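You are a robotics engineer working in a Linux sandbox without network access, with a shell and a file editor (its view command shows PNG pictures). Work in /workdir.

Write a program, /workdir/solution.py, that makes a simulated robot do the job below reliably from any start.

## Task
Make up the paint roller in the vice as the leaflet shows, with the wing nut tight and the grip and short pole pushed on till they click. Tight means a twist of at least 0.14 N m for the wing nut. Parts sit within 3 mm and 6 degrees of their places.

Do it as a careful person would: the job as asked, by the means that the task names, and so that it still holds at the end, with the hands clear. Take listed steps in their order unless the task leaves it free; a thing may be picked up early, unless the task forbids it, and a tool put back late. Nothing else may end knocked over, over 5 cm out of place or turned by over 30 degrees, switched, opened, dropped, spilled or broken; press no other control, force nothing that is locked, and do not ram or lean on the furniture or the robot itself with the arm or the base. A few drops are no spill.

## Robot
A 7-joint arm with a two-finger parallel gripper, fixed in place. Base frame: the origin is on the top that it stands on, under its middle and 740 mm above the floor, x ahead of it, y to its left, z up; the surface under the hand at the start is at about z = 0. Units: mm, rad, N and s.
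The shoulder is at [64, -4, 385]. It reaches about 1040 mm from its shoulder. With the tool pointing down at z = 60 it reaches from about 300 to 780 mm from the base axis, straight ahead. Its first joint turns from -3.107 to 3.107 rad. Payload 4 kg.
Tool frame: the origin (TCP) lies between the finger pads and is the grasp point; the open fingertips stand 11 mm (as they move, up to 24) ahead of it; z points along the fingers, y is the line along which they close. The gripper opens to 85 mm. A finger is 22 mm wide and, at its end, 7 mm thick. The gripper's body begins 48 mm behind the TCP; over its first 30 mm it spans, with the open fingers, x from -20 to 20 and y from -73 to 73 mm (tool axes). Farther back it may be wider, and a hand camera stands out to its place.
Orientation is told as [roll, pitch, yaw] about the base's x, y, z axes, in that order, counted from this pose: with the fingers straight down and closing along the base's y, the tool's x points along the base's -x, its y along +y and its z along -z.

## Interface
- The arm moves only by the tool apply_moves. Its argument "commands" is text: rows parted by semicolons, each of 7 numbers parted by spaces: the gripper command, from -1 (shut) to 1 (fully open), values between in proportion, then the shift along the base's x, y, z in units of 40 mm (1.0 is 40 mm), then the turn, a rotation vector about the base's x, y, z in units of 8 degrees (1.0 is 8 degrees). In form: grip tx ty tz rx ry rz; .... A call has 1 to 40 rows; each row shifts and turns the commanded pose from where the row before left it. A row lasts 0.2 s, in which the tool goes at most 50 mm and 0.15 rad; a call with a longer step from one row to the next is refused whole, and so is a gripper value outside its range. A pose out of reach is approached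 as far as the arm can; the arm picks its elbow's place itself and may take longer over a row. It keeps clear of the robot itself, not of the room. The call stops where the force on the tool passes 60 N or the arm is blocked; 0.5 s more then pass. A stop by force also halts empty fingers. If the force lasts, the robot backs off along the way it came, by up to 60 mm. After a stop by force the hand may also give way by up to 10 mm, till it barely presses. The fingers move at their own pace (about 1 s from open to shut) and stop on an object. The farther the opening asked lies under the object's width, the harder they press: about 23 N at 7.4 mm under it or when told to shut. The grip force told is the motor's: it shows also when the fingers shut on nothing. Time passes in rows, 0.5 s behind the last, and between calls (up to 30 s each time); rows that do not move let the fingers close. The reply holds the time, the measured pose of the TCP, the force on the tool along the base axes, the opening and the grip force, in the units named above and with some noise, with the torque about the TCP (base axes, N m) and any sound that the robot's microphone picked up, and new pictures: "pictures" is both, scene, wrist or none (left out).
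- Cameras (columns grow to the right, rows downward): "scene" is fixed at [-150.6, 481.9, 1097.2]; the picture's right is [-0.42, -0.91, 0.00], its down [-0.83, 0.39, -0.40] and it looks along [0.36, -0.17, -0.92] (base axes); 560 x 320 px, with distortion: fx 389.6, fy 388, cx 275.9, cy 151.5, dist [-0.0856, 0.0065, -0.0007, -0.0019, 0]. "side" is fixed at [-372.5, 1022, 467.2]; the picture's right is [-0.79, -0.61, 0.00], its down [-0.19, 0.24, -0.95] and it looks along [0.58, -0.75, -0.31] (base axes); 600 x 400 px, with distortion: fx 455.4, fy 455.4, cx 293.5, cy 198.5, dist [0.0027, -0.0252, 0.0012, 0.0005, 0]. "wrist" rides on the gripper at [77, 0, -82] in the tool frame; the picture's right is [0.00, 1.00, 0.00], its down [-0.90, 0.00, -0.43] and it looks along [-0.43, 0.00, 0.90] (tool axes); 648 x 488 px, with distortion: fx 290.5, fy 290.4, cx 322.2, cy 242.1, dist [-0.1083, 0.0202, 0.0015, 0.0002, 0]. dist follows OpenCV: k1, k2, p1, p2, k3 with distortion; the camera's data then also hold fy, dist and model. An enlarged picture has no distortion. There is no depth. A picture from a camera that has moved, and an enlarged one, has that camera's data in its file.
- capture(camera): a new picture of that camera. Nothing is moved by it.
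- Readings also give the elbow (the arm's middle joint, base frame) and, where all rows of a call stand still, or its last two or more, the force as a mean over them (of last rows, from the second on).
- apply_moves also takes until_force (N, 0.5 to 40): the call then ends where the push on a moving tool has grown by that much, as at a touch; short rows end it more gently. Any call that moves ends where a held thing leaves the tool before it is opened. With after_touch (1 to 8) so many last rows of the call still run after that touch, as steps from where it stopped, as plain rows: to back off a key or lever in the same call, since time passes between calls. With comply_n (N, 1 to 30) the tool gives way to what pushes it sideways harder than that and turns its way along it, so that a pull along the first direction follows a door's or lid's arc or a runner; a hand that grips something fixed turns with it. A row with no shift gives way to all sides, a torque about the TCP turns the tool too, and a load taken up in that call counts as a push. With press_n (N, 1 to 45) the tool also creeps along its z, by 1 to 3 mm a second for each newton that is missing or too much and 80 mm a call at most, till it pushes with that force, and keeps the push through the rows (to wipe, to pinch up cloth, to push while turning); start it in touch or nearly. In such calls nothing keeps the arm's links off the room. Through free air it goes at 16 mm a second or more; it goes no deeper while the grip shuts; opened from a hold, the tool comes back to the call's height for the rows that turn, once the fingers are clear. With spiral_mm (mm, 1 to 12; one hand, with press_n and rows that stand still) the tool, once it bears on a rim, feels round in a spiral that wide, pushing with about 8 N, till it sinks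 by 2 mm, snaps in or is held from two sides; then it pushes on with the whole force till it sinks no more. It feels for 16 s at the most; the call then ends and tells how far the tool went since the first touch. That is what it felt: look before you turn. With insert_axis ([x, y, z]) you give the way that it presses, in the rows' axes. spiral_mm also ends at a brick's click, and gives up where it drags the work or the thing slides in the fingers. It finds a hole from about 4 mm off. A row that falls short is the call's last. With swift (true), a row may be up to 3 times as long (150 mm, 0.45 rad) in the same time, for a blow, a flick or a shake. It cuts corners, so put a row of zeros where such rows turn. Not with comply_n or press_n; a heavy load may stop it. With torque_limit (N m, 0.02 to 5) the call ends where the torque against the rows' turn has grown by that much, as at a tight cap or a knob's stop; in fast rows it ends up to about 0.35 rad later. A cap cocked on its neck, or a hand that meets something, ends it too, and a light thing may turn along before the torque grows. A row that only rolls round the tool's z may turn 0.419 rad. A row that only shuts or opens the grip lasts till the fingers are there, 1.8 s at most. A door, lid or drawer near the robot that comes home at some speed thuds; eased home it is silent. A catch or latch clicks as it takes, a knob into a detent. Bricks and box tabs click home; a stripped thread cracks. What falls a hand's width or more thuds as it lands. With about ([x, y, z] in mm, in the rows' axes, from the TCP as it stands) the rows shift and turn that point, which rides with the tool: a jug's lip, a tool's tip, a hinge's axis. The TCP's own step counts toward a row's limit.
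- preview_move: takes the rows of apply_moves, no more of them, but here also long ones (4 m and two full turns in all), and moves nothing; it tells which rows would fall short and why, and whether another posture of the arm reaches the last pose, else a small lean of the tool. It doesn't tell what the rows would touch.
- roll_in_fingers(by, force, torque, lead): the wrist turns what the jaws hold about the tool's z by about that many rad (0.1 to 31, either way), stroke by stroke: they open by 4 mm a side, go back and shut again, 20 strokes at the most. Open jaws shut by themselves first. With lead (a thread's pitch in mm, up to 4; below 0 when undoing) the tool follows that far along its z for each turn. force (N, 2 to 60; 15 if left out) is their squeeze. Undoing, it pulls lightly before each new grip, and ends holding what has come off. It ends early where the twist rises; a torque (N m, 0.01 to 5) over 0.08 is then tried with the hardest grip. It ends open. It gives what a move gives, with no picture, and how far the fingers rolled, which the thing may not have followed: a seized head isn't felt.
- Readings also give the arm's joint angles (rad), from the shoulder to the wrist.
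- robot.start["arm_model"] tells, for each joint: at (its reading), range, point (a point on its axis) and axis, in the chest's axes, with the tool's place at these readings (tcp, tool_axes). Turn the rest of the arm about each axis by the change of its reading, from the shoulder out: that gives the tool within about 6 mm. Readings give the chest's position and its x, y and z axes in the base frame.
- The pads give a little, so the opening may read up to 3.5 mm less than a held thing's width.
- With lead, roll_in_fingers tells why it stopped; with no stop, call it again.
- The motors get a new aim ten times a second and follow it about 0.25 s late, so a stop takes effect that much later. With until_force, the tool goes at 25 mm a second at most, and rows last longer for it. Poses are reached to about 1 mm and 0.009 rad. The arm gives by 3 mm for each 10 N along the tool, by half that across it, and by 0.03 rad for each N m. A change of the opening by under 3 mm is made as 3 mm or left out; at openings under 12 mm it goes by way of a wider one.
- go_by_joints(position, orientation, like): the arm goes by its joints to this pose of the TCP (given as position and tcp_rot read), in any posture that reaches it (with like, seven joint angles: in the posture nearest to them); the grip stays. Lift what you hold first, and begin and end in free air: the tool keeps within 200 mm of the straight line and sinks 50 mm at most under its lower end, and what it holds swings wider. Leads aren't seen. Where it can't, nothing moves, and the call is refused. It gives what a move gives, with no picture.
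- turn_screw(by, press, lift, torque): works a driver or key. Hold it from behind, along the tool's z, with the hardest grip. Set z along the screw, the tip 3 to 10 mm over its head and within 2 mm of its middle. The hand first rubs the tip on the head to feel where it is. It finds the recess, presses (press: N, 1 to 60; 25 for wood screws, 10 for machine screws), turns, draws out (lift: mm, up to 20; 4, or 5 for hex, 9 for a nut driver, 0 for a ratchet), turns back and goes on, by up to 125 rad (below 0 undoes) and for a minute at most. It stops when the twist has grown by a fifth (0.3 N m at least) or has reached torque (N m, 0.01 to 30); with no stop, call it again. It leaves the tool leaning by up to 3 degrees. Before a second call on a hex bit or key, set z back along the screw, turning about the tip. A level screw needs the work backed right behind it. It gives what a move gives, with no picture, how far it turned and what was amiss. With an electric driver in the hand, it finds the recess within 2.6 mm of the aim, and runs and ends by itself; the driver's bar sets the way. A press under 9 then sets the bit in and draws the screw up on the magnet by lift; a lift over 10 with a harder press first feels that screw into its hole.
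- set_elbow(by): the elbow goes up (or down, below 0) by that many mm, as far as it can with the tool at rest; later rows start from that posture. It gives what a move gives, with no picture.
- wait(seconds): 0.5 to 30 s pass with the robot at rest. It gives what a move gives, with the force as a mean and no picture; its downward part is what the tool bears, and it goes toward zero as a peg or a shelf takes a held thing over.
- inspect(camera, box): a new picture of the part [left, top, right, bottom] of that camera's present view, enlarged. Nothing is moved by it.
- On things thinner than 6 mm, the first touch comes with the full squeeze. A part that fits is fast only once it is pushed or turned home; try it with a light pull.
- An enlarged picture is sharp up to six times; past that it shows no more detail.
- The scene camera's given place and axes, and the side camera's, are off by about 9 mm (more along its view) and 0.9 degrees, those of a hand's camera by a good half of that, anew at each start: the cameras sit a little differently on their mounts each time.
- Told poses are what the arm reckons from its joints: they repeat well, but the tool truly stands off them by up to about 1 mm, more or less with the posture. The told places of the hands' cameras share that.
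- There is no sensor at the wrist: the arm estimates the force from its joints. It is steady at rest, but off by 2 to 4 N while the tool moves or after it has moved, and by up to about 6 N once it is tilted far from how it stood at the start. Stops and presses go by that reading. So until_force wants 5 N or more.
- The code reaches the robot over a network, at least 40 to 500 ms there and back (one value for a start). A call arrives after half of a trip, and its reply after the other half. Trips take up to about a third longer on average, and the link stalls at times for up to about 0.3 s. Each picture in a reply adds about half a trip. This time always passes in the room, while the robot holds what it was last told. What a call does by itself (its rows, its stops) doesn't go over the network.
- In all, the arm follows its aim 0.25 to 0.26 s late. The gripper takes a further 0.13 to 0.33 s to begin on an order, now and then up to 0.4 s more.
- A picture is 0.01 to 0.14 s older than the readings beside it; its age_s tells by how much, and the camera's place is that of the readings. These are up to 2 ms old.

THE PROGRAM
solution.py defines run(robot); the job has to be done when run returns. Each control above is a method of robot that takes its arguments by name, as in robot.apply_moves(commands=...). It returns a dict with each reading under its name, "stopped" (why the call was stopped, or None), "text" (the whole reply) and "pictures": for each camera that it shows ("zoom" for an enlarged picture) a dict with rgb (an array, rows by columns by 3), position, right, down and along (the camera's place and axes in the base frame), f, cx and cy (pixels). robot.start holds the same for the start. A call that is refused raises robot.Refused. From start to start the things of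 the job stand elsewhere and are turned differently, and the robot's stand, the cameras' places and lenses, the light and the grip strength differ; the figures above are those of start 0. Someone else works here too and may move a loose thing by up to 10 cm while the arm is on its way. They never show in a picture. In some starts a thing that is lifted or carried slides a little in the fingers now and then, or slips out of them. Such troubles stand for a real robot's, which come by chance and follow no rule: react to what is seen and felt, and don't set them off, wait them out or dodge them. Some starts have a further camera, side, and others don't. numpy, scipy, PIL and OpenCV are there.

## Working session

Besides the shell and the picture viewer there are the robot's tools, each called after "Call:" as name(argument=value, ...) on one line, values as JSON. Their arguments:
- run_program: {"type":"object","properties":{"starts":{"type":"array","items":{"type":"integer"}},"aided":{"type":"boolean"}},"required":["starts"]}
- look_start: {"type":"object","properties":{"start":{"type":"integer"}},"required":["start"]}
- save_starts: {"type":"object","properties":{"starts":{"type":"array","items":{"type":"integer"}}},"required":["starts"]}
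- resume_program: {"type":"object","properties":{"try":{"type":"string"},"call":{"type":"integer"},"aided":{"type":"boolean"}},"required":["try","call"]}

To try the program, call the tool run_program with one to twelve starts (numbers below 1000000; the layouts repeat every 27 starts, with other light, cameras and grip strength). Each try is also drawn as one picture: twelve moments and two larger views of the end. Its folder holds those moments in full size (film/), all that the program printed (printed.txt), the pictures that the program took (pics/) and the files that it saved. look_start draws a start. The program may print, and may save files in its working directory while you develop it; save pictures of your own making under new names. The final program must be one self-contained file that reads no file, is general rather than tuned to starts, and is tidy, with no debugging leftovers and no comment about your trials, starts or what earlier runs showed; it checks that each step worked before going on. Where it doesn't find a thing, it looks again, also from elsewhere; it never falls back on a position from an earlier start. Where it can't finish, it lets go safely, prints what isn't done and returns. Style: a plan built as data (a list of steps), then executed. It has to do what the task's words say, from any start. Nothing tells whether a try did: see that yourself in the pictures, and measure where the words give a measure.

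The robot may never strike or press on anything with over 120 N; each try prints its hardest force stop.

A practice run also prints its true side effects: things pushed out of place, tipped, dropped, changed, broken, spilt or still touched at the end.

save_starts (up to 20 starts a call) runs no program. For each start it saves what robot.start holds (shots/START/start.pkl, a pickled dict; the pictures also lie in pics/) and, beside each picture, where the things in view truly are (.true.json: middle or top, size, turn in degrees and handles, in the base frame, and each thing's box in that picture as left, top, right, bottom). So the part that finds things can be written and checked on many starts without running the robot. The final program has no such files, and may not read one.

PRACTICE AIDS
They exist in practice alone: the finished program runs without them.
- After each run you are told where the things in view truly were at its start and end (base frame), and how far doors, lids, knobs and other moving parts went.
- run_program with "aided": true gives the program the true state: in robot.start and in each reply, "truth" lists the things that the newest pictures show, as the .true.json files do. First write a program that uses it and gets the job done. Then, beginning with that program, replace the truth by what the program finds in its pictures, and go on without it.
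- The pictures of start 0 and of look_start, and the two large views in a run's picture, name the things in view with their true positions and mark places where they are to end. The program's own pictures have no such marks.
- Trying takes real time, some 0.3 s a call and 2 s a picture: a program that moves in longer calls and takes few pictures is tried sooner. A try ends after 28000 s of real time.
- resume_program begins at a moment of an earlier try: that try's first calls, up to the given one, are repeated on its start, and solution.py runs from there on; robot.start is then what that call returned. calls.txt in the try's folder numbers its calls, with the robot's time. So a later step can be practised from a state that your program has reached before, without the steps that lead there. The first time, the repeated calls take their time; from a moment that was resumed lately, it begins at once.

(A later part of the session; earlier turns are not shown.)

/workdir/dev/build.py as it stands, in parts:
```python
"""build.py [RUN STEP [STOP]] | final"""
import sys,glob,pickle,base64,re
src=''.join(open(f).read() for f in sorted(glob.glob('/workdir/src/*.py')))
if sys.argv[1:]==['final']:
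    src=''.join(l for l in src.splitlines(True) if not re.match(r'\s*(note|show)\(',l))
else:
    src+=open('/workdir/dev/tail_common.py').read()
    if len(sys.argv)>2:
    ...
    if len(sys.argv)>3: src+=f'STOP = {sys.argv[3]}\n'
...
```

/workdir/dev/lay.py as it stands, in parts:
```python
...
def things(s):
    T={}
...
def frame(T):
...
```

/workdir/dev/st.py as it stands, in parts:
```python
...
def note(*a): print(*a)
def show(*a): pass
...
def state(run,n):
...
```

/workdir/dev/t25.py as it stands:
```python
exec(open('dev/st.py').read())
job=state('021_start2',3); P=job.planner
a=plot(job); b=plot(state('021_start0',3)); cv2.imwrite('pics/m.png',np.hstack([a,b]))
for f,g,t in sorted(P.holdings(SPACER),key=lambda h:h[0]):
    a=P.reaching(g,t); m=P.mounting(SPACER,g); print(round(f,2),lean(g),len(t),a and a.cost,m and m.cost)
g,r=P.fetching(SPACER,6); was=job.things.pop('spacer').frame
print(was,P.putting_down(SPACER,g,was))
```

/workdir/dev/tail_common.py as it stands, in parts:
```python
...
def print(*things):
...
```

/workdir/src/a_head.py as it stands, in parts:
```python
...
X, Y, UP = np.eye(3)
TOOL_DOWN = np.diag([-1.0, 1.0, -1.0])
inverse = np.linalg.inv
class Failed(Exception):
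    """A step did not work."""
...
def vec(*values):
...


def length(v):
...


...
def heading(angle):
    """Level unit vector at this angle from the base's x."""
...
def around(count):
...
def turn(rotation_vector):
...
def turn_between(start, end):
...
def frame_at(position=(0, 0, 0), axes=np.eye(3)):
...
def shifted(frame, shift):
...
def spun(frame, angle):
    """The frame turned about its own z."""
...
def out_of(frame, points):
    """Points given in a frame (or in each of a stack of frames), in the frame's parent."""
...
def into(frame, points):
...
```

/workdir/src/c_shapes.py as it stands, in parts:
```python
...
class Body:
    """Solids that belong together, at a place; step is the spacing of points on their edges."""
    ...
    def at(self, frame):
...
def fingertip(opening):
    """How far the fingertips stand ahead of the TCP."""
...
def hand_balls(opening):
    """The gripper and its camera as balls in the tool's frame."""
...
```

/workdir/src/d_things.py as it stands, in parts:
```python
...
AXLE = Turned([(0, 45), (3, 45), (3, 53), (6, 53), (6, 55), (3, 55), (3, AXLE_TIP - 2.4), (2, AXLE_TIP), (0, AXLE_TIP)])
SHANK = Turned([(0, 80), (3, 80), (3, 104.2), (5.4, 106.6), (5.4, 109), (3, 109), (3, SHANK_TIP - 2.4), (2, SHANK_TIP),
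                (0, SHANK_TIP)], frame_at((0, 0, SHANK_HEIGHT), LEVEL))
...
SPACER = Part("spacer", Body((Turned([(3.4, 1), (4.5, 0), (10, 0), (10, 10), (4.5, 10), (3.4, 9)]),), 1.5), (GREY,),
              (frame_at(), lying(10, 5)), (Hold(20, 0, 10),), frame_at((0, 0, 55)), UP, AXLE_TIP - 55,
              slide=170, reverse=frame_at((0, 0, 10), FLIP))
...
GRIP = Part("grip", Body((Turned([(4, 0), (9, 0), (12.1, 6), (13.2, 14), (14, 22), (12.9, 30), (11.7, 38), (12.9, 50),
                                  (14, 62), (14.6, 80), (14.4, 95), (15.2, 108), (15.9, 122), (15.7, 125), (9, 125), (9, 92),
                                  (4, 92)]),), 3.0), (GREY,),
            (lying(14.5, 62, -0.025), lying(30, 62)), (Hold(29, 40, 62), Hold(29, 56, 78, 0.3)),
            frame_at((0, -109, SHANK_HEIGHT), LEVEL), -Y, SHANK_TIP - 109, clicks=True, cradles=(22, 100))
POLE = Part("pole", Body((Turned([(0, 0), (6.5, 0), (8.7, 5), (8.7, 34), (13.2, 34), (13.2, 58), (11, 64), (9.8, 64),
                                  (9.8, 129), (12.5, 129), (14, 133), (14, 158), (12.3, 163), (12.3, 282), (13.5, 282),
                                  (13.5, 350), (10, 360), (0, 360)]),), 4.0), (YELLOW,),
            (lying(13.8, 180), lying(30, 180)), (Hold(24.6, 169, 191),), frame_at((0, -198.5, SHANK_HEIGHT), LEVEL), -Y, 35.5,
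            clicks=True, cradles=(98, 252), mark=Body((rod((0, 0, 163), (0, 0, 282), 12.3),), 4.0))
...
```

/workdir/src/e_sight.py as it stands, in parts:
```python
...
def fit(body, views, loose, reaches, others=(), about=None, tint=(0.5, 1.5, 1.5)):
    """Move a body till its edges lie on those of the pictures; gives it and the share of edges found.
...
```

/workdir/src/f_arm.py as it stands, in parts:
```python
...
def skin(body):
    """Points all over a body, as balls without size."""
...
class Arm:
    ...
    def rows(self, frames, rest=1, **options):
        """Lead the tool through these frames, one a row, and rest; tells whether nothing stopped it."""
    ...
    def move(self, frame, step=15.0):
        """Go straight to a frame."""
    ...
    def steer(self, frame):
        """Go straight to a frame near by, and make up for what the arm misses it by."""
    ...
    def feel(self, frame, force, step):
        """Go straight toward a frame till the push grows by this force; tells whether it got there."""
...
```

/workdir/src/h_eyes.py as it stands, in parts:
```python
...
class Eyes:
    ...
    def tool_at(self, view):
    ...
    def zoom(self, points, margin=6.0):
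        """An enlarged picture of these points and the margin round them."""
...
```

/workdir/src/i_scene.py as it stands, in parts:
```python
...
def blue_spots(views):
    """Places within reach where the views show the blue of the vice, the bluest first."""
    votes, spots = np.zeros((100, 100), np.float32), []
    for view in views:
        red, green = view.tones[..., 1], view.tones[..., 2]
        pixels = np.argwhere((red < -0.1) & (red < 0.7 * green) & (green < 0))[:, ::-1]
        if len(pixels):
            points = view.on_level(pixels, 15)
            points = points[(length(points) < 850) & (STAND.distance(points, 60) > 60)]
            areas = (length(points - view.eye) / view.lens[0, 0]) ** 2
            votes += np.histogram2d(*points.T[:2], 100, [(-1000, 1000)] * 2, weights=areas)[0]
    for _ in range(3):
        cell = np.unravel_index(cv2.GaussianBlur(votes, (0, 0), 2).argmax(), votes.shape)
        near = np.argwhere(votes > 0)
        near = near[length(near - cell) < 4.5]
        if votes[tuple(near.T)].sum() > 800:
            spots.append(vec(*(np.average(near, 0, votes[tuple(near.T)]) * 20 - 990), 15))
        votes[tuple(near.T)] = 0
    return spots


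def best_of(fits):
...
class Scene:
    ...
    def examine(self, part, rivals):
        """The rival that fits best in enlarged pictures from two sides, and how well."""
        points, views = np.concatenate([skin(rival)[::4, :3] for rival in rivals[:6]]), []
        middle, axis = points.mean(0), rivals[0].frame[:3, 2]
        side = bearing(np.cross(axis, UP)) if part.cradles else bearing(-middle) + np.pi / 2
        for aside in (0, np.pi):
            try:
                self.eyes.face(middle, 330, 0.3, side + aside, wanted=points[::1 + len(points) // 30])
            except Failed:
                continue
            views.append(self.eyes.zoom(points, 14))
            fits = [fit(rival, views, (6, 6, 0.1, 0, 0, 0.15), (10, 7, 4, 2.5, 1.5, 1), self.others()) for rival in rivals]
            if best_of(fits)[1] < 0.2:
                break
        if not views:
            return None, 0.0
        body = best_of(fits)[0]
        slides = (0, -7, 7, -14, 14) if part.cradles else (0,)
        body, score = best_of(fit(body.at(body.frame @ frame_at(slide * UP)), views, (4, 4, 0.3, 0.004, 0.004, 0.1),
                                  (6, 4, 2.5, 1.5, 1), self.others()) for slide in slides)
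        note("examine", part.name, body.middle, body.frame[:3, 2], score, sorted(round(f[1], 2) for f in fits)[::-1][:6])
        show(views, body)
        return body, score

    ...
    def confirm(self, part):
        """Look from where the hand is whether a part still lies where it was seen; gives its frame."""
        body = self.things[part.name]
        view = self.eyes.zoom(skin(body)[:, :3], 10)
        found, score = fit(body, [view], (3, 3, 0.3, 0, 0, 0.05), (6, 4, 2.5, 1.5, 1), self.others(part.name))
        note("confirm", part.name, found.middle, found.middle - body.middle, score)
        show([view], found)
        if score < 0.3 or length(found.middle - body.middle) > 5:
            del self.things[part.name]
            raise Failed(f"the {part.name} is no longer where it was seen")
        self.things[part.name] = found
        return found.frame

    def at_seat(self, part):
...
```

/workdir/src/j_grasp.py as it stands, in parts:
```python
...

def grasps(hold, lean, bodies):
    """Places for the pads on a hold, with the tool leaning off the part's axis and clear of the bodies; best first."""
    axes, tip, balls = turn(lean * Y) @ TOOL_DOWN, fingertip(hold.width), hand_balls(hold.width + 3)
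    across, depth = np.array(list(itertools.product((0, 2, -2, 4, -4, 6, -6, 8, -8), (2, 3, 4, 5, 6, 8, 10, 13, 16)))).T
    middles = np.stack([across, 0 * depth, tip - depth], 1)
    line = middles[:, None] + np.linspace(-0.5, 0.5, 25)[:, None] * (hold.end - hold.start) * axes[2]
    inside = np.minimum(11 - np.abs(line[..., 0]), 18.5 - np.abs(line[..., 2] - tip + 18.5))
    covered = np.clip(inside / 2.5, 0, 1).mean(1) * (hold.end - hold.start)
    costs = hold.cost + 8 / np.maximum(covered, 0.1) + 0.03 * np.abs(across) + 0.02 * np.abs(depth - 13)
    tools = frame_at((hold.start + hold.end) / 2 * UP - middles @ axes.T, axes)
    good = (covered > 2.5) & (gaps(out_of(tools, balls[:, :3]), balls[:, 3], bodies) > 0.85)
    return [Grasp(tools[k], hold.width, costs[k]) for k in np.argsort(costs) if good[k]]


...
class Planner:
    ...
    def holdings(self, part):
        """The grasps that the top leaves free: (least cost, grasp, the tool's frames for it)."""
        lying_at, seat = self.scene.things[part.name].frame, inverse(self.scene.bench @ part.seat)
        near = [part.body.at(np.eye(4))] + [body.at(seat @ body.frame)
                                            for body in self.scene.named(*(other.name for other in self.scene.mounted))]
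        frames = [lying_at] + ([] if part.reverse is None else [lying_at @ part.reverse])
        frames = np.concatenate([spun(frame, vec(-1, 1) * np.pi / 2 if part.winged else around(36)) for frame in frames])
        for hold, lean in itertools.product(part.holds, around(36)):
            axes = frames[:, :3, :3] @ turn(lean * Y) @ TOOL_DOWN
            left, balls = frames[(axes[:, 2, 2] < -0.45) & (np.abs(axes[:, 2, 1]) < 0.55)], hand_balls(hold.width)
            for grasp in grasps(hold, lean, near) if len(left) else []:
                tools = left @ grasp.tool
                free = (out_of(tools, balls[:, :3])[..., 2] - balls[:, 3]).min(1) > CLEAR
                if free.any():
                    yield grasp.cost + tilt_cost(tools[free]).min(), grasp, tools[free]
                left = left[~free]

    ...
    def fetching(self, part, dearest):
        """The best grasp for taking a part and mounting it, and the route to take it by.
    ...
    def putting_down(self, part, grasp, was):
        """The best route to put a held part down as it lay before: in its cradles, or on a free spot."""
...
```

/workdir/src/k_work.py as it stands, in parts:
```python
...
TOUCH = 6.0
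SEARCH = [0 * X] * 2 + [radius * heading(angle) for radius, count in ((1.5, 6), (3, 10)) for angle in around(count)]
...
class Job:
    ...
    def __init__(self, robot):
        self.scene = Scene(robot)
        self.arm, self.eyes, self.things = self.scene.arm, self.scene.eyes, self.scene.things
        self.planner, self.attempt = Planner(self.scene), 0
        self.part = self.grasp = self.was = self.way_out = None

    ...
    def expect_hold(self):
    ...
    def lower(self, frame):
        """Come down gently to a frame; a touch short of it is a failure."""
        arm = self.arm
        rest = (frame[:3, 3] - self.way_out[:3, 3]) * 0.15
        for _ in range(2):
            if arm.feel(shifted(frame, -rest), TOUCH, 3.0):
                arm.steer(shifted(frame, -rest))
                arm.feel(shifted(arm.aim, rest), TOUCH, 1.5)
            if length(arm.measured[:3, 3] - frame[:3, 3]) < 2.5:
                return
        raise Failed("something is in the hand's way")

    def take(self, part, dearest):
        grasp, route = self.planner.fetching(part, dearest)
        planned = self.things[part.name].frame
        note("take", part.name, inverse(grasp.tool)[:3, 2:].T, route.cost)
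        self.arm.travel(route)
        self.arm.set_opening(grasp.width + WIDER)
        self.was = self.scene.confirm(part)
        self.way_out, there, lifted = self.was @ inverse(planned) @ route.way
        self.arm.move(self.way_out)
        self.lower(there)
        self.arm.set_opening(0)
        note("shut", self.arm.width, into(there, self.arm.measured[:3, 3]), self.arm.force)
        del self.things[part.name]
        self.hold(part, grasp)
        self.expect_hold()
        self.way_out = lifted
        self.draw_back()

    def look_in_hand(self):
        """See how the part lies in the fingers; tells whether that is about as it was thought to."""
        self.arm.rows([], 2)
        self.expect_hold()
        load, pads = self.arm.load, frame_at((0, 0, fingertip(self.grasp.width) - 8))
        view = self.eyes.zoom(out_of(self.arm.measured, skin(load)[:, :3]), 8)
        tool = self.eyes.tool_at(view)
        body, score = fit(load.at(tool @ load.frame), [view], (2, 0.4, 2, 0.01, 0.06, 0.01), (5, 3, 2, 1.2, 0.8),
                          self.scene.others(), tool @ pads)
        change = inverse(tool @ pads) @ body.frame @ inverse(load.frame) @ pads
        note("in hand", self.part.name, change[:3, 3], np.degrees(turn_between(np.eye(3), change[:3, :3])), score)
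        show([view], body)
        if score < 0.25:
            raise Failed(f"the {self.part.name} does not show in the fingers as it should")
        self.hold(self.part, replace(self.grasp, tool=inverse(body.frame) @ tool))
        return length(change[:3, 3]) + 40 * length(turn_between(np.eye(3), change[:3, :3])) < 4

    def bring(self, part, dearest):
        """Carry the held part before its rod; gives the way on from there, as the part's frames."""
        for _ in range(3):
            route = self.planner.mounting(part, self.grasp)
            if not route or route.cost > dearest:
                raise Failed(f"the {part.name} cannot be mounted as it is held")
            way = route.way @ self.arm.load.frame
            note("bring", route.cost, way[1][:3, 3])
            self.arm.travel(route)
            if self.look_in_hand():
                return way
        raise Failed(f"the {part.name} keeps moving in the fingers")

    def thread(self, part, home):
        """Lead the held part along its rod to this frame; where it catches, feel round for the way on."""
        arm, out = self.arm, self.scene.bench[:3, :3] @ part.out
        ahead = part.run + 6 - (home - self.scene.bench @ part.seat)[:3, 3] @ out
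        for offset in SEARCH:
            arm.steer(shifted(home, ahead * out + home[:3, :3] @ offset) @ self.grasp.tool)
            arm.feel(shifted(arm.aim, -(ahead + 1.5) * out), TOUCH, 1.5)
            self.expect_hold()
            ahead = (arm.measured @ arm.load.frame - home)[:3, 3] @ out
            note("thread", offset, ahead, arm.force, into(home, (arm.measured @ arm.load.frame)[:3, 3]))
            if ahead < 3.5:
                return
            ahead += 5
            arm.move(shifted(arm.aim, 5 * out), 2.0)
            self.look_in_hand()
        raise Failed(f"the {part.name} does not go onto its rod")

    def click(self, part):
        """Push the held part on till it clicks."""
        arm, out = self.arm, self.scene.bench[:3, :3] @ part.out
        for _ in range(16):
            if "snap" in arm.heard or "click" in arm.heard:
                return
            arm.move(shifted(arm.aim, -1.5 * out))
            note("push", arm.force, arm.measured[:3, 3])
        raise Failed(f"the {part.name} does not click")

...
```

View /workdir/pics/m.png

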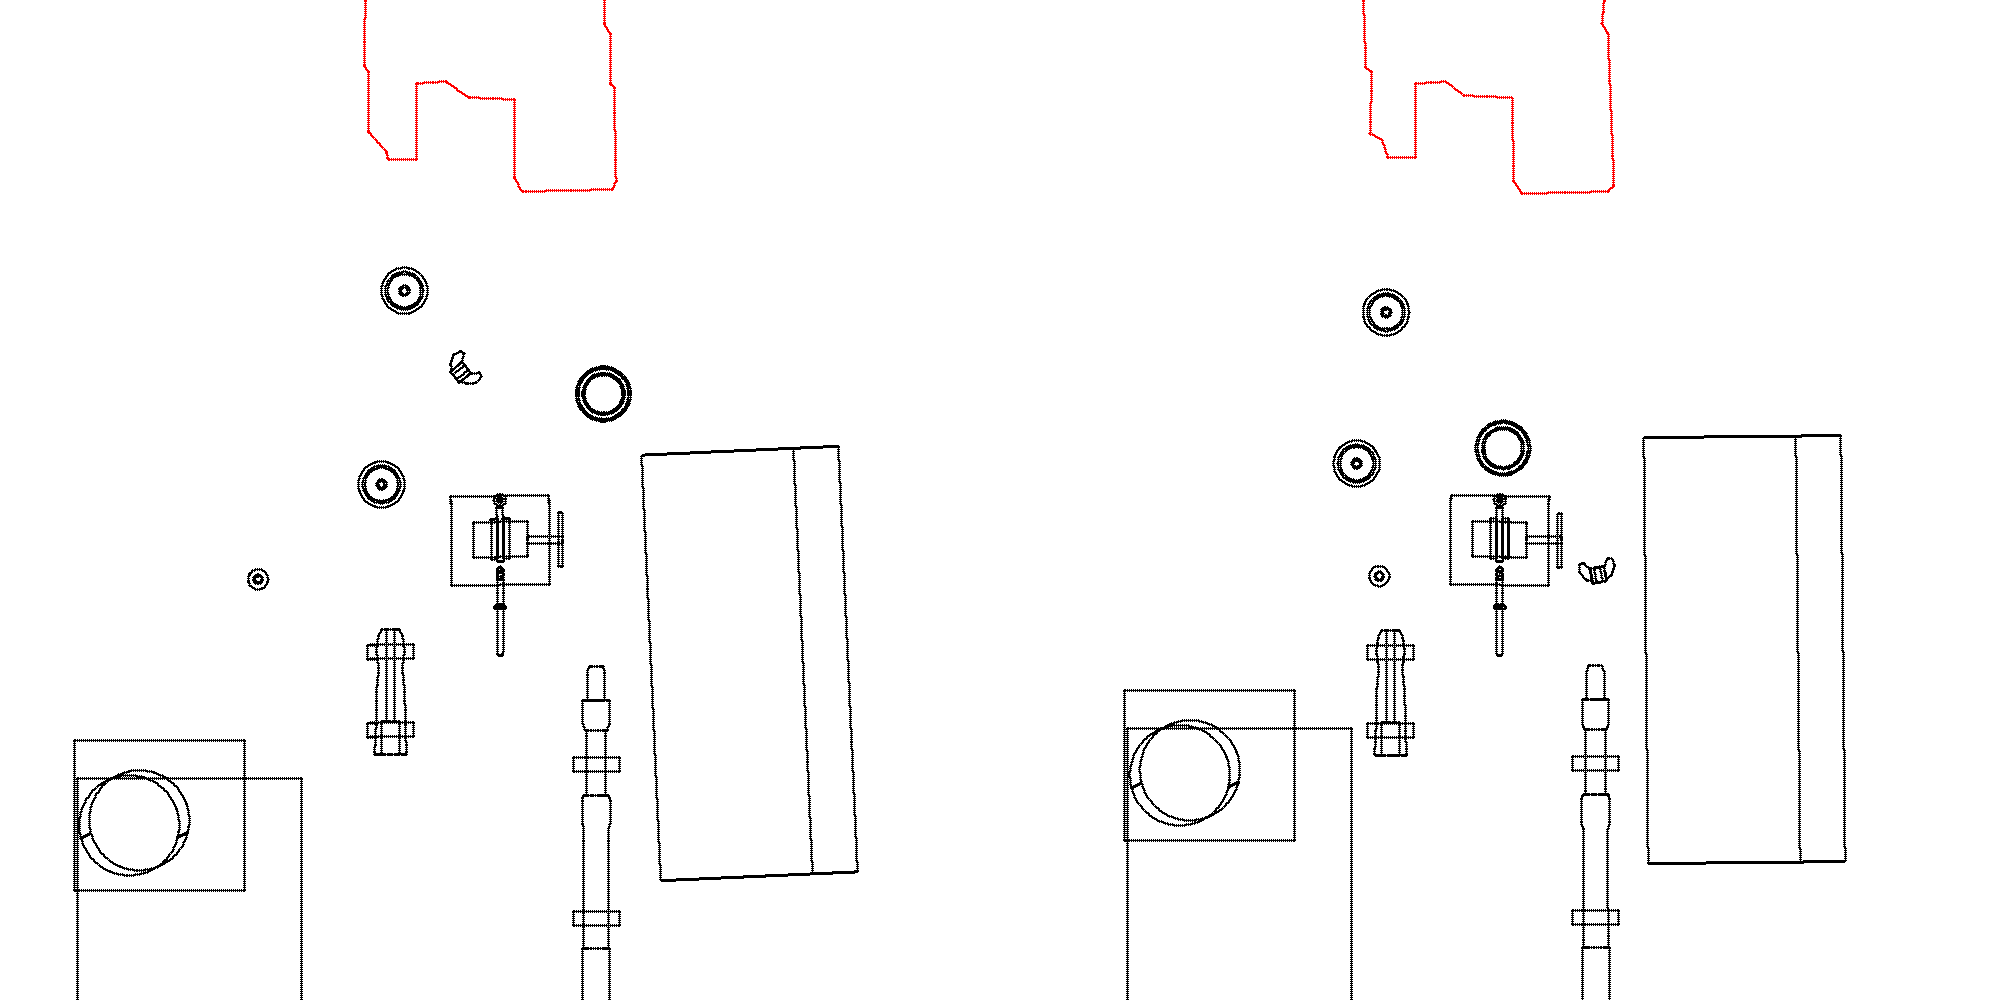

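```bash
cd /workdir; python3 - <<'E'
p='src/j_grasp.py'; s=open(p).read()
s=s.replace('''def grasps(hold, lean, bodies):
    """Places for the pads on a hold, with the tool leaning off the part's axis and clear of the bodies; best first."""
    axes, tip, balls = turn(lean * Y) @ TOOL_DOWN, fingertip(hold.width), hand_balls(hold.width + 3)
''','''def grasps(hold, axes, bodies):
    """Places for the pads on a hold, with the tool at these axes and clear of the bodies; best first."""
    tip, balls = fingertip(hold.width), hand_balls(hold.width + 3)
''')
s=s.replace('''        frames = np.concatenate([spun(frame, vec(-1, 1) * np.pi / 2 if part.winged else around(36)) for frame in frames])
        for hold, lean in itertools.product(part.holds, around(36)):
            axes = frames[:, :3, :3] @ turn(lean * Y) @ TOOL_DOWN
            left, balls = frames[(axes[:, 2, 2] < -0.45) & (np.abs(axes[:, 2, 1]) < 0.55)], hand_balls(hold.width)
            for grasp in grasps(hold, lean, near) if len(left) else []:
''','''        frames = np.concatenate([spun(frame, around(2 if part.winged else 36)) for frame in frames])
        for hold, lean in itertools.product(part.holds, around(36)):
            axes, balls = turn(np.pi / 2 * UP) @ turn(lean * Y) @ TOOL_DOWN, hand_balls(hold.width)
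            rises = frames[:, 2, :3] @ axes
            left = frames[(rises[:, 2] < -0.45) & (np.abs(rises[:, 1]) < 0.55)]
            for grasp in grasps(hold, axes, near) if len(left) else []:
''')
open(p,'w').write(s)

p='src/i_scene.py'; s=open(p).read()
s=s.replace("(6, 6, 0.1, 0, 0, 0.15)","(6, 6, 0, 0, 0, 0.15)").replace("(4, 4, 0.3, 0.004, 0.004, 0.1)","(4, 4, 0, 0, 0, 0.1)")
s=s.replace('''        self.things[part.name] = found
        return found.frame
''','''        return found.frame @ inverse(body.frame)
''').replace('''still lies where it was seen; gives its frame."""''','''still lies where it was seen; gives the move from there to here."""''')
open(p,'w').write(s)

p='src/k_work.py'; s=open(p).read()
s=s.replace('''        planned = self.things[part.name].frame
''','''        self.was = route.way[1] @ inverse(grasp.tool)
''').replace('''        self.was = self.scene.confirm(part)
        self.way_out, there, lifted = self.was @ inverse(planned) @ route.way
''','''        self.way_out, there, lifted = self.scene.confirm(part) @ route.way
''').replace('''        for _ in range(2):
            if arm.feel(shifted(frame, -rest)''','''        for _ in range(3):
            if arm.feel(shifted(frame, -rest)''')
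a=s.index("    def look_in_hand("); b=s.index("    def bring(")
s=s[:a]+'''    def look_in_hand(self):
        """See how the part lies in the fingers, and how far aside its rod is; tells whether the part lay as thought."""
        self.arm.rows([], 2)
        self.expect_hold()
        part, load, bench = self.part, self.arm.load, self.scene.bench
        mouth = out_of(bench @ part.seat, (0, 0, 0)) + bench[:3, :3] @ part.out * part.run
        view = self.eyes.zoom(np.r_[out_of(self.arm.measured, skin(load)[:, :3]), [mouth]], 12)
        tool = self.eyes.tool_at(view)
        pads, others = tool @ frame_at((0, 0, fingertip(self.grasp.width) - 8)), self.scene.others()
        thought, roll = inverse(pads) @ tool @ load.frame, 0.08 if part.winged else 0.01
        body, score = None, 0.0
        for slips in ([0 * X], [far * heading(angle) for far in (5, 10) for angle in around(8)] + [UP, -UP]):
            starts = [load.at(pads @ frame_at((x, 0, z), turn(0.25 * pitch * Y)) @ thought) for x, z, pitch in slips]
            body, score = best_of([(body, score)] + [fit(start, [view], (2, 0.5, 2, roll, 0.07, roll), (5, 3, 2, 1.2, 0.8),
                                                         others, pads) for start in starts])
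            if score > 0.6:
                break
        change = inverse(pads) @ body.frame @ inverse(thought)
        rod = self.things[GRIP.name] if part is POLE else Body((SHANK if part is GRIP else AXLE,), 1.0, bench)
        seen, clear = fit(rod, [view], (2, 0, 0, 0, 0, 0), (3, 2, 1), [body, *self.scene.others("wire", GRIP.name)], view.frame)
        self.aside = (seen.frame - rod.frame)[:3, 3] * (clear > 0.35)
        note("in hand", self.part.name, change[:3, 3], np.degrees(turn_between(np.eye(3), change[:3, :3])), self.aside, round(clear, 2), score)
        show([view], body, seen)
        if score < 0.3:
            raise Failed(f"the {part.name} does not show in the fingers as it should")
        self.hold(part, replace(self.grasp, tool=inverse(body.frame) @ tool))
        return length(change[:3, 3]) + 30 * length(turn_between(np.eye(3), change[:3, :3])) < 4

'''+s[b:]
a=s.index("    def thread("); b=s.index("    def click(")
s=s[:a]+'''    def press_on(self, home, out):
        """Lead the held part along its rod, giving way to chamfers, till it gets no farther; gives how far from home."""
        arm, ahead = self.arm, [np.inf, np.inf, np.inf]
        while True:
            ahead.append((arm.measured @ arm.load.frame - home)[:3, 3] @ out)
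            note("   press", ahead[-1], arm.force, into(home, (arm.measured @ arm.load.frame)[:3, 3]))
            if ahead[-1] < 1 or ahead[-1] > ahead[-3] - 0.4:
                return ahead[-1]
            arm.feel(shifted(arm.aim, -(ahead[-1] + 1.5) * out), TOUCH, 1.5)
            self.expect_hold()

    def thread(self, part, home):
        """Lead the held part along its rod to this frame; where it catches, feel round for the way on."""
        arm, out = self.arm, self.scene.bench[:3, :3] @ part.out
        ahead = part.run + 6 - (home - self.scene.bench @ part.seat)[:3, 3] @ out
        for offset in SEARCH:
            arm.steer(shifted(home, ahead * out + self.aside + home[:3, :3] @ offset) @ self.grasp.tool)
            ahead = self.press_on(home, out)
            note("thread", offset, ahead)
            if ahead < 3.5:
                return
            ahead += 6
            arm.move(shifted(arm.aim, 6 * out), 2.0)
            self.look_in_hand()
        raise Failed(f"the {part.name} does not go onto its rod")

'''+s[b:]
s=s.replace("self.part = self.grasp = self.was = self.way_out = None","self.part = self.grasp = self.was = self.aside = self.way_out = None")
open(p,'w').write(s)
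E
python3 dev/t25.py | tail -1;  python3 dev/build.py
```

```text
 [  0.     0.     0.     1.  ]] None
```

```bash
cd /workdir; cat > dev/t25.py <<'E'
exec(open('dev/st.py').read())
job=state('021_start2',3); P=job.planner
job.things['spacer'].frame[2,3]=0
g,r=P.fetching(SPACER,6); job.things.pop('spacer'); was=r.way[1]@inverse(g.tool)
print(lean(g),P.putting_down(SPACER,g,was))
E
python3 dev/t25.py
```

```text
0 Route(cost=np.float64(-2.1618704313829906), way=array([[[ -0.13,  -0.98,   0.11,  49.13],
        [ -0.75,   0.17,   0.63, 612.06],
        [ -0.64,  -0.  ,  -0.77,  81.4 ],
        [  0.  ,   0.  ,   0.  ,   1.  ]],

       [[ -0.13,  -0.98,   0.11,  49.13],
        [ -0.75,   0.17,   0.63, 612.06],
        [ -0.64,  -0.  ,  -0.77,  26.4 ],
        [  0.  ,   0.  ,   0.  ,   1.  ]],

       [[ -0.13,  -0.98,   0.11,  49.13],
        [ -0.75,   0.17,   0.63, 612.06],
        [ -0.64,  -0.  ,  -0.77,  86.4 ],
        [  0.  ,   0.  ,   0.  ,   1.  ]]]), posture=array([ 1.44,  1.01, -0.35,  1.93,  2.46,  0.62,  0.6 ]))
```

Call:
run_program(starts=[0,2,3,4], aided=true)

```text
start 0: the program ran to its end; ended at 1436 s after 556 calls; force stops 0; side effects: none; picture: runs/022_start0/film.png
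truly, at the start (base frame, mm): spacer bush middle [139.0, 374.0, 5.0], turned 126.0 degrees; roller hub middle [117.0, 487.0, 14.0], turned 20.0 degrees; fleece sleeve middle [263.0, 502.0, 75.0], turned 23.0 degrees; roller hub middle [146.0, 638.0, 14.0], turned 127.0 degrees; wing nut middle [358.0, 379.0, 7.0], turned -168.0 degrees; roller grip middle [151.0, 258.0, 30.0], turned -177.0 degrees; short click pole middle [356.0, 105.0, 30.0], turned -180.0 degrees; leaflet middle [503.0, 301.0, 133.0], turned -89.0 degrees
truly, at the end (base frame, mm): spacer bush middle [260.0, 450.0, 60.0], turned -14.0 degrees; roller hub middle [260.0, 451.0, 79.0], turned 2.0 degrees; fleece sleeve middle [260.0, 450.0, 148.0], turned 68.0 degrees; roller hub middle [260.0, 450.0, 217.0], turned -49.0 degrees; wing nut middle [260.0, 450.0, 243.0], turned -165.0 degrees; roller grip middle [260.0, 279.0, 148.0], turned 179.0 degrees; short click pole middle [259.0, 72.0, 147.0], turned 179.0 degrees
truly, parts that move: right window turns from 0 (shut) to 40 (open) degrees: 0 at the start, 0 to 0 on the way, 0 at the end
The roller is made up.

start 2: the program ran to its end; ended at 1392 s after 498 calls; force stops 0; side effects: none; picture: runs/022_start2/film.png
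truly, at the start (base frame, mm): spacer bush middle [68.0, 421.0, 5.0], turned 136.0 degrees; roller hub middle [192.0, 515.0, 14.0], turned 88.0 degrees; fleece sleeve middle [413.0, 606.0, 75.0], turned 39.0 degrees; roller hub middle [214.0, 709.0, 14.0], turned 71.0 degrees; wing nut middle [273.0, 630.0, 7.0], turned 129.0 degrees; roller grip middle [201.0, 308.0, 30.0], turned -177.0 degrees; short click pole middle [406.0, 155.0, 30.0], turned 180.0 degrees; leaflet middle [558.0, 337.0, 133.0], turned -87.0 degrees
truly, at the end (base frame, mm): spacer bush middle [311.0, 500.0, 60.0], turned -169.0 degrees; roller hub middle [310.0, 500.0, 79.0], turned -66.0 degrees; fleece sleeve middle [309.0, 501.0, 148.0], turned -41.0 degrees; roller hub middle [310.0, 500.0, 217.0], turned 170.0 degrees; wing nut middle [310.0, 500.0, 243.0], turned -150.0 degrees; roller grip middle [310.0, 329.0, 148.0], turned 179.0 degrees; short click pole middle [310.0, 122.0, 148.0], turned 179.0 degrees; leaflet middle [558.0, 337.0, 133.0], turned -87.0 degrees
truly, parts that move: right window turns from 0 (shut) to 40 (open) degrees: 0 at the start, 0 to 0 on the way, 0 at the end
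The roller is made up.

start 3: the program ran to its end; ended at 1073 s after 399 calls; force stops 0; side effects: none; picture: runs/022_start3/film.png
truly, at the start (base frame, mm): spacer bush middle [172.0, 530.0, 5.0], turned -102.0 degrees; roller hub middle [170.0, 655.0, 14.0], turned 159.0 degrees; fleece sleeve middle [376.0, 538.0, 75.0], turned 19.0 degrees; roller hub middle [388.0, 711.0, 14.0], turned 94.0 degrees; wing nut middle [379.0, 381.0, 7.0], turned -11.0 degrees; roller grip middle [201.0, 308.0, 30.0], turned -177.0 degrees; short click pole middle [406.0, 155.0, 30.0], turned -180.0 degrees; leaflet middle [549.0, 339.0, 133.0], turned -91.0 degrees
truly, at the end (base frame, mm): spacer bush middle [310.0, 500.0, 60.0], turned 158.0 degrees; roller hub middle [310.0, 501.0, 79.0], turned -2.0 degrees; fleece sleeve middle [310.0, 501.0, 148.0], turned -91.0 degrees; roller hub middle [310.0, 501.0, 217.0], turned 159.0 degrees; wing nut middle [374.0, 224.0, 7.0], turned 146.0 degrees; roller grip middle [201.0, 308.0, 30.0], turned -177.0 degrees; short click pole middle [406.0, 155.0, 30.0], turned -180.0 degrees; leaflet middle [549.0, 339.0, 133.0], turned -91.0 degrees
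truly, parts that move: right window turns from 0 (shut) to 40 (open) degrees: 0 at the start, 0 to 0 on the way, 0 at the end
Trouble, trying to put the wing nut on the axle: the robot refused a move: it found no way there; nothing moved.
Trouble, trying to put the wing nut on the axle: the wing nut is not in the fingers.
Trouble, trying to put the wing nut on the axle: the hand cannot get at the wing nut.
Trouble, trying to put the wing nut on the axle: the hand cannot get at the wing nut.
Trouble, trying to put the wing nut on the axle: the hand cannot get at the wing nut.
Not done: put the wing nut on the axle; tighten the wing nut; push the grip on till it clicks; push the pole in till it clicks.

start 4: the program ran to its end; ended at 1225 s after 498 calls; force stops 0; side effects: none; picture: runs/022_start4/film.png
truly, at the start (base frame, mm): spacer bush middle [417.0, 269.0, 5.0], turned -98.0 degrees; roller hub middle [181.0, -19.0, 14.0], turned -46.0 degrees; fleece sleeve middle [362.0, 166.0, 75.0], turned -68.0 degrees; roller hub middle [189.0, 148.0, 14.0], turned 98.0 degrees; wing nut middle [511.0, 63.0, 7.0], turned -93.0 degrees; roller grip middle [419.0, -136.0, 30.0], turned -132.0 degrees; short click pole middle [672.0, -98.0, 30.0], turned -135.0 degrees
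truly, at the end (base frame, mm): spacer bush middle [360.0, 78.0, 60.0], turned 166.0 degrees; roller hub middle [361.0, 78.0, 79.0], turned -2.0 degrees; fleece sleeve middle [362.0, 78.0, 148.0], turned -73.0 degrees; roller hub middle [361.0, 78.0, 217.0], turned 76.0 degrees; wing nut middle [361.0, 78.0, 243.0], turned 14.0 degrees; roller grip middle [481.0, -43.0, 148.0], turned -137.0 degrees; short click pole middle [628.0, -189.0, 148.0], turned -136.0 degrees; leaflet middle [680.0, 109.0, 133.0], turned -46.0 degrees
The roller is made up.
```

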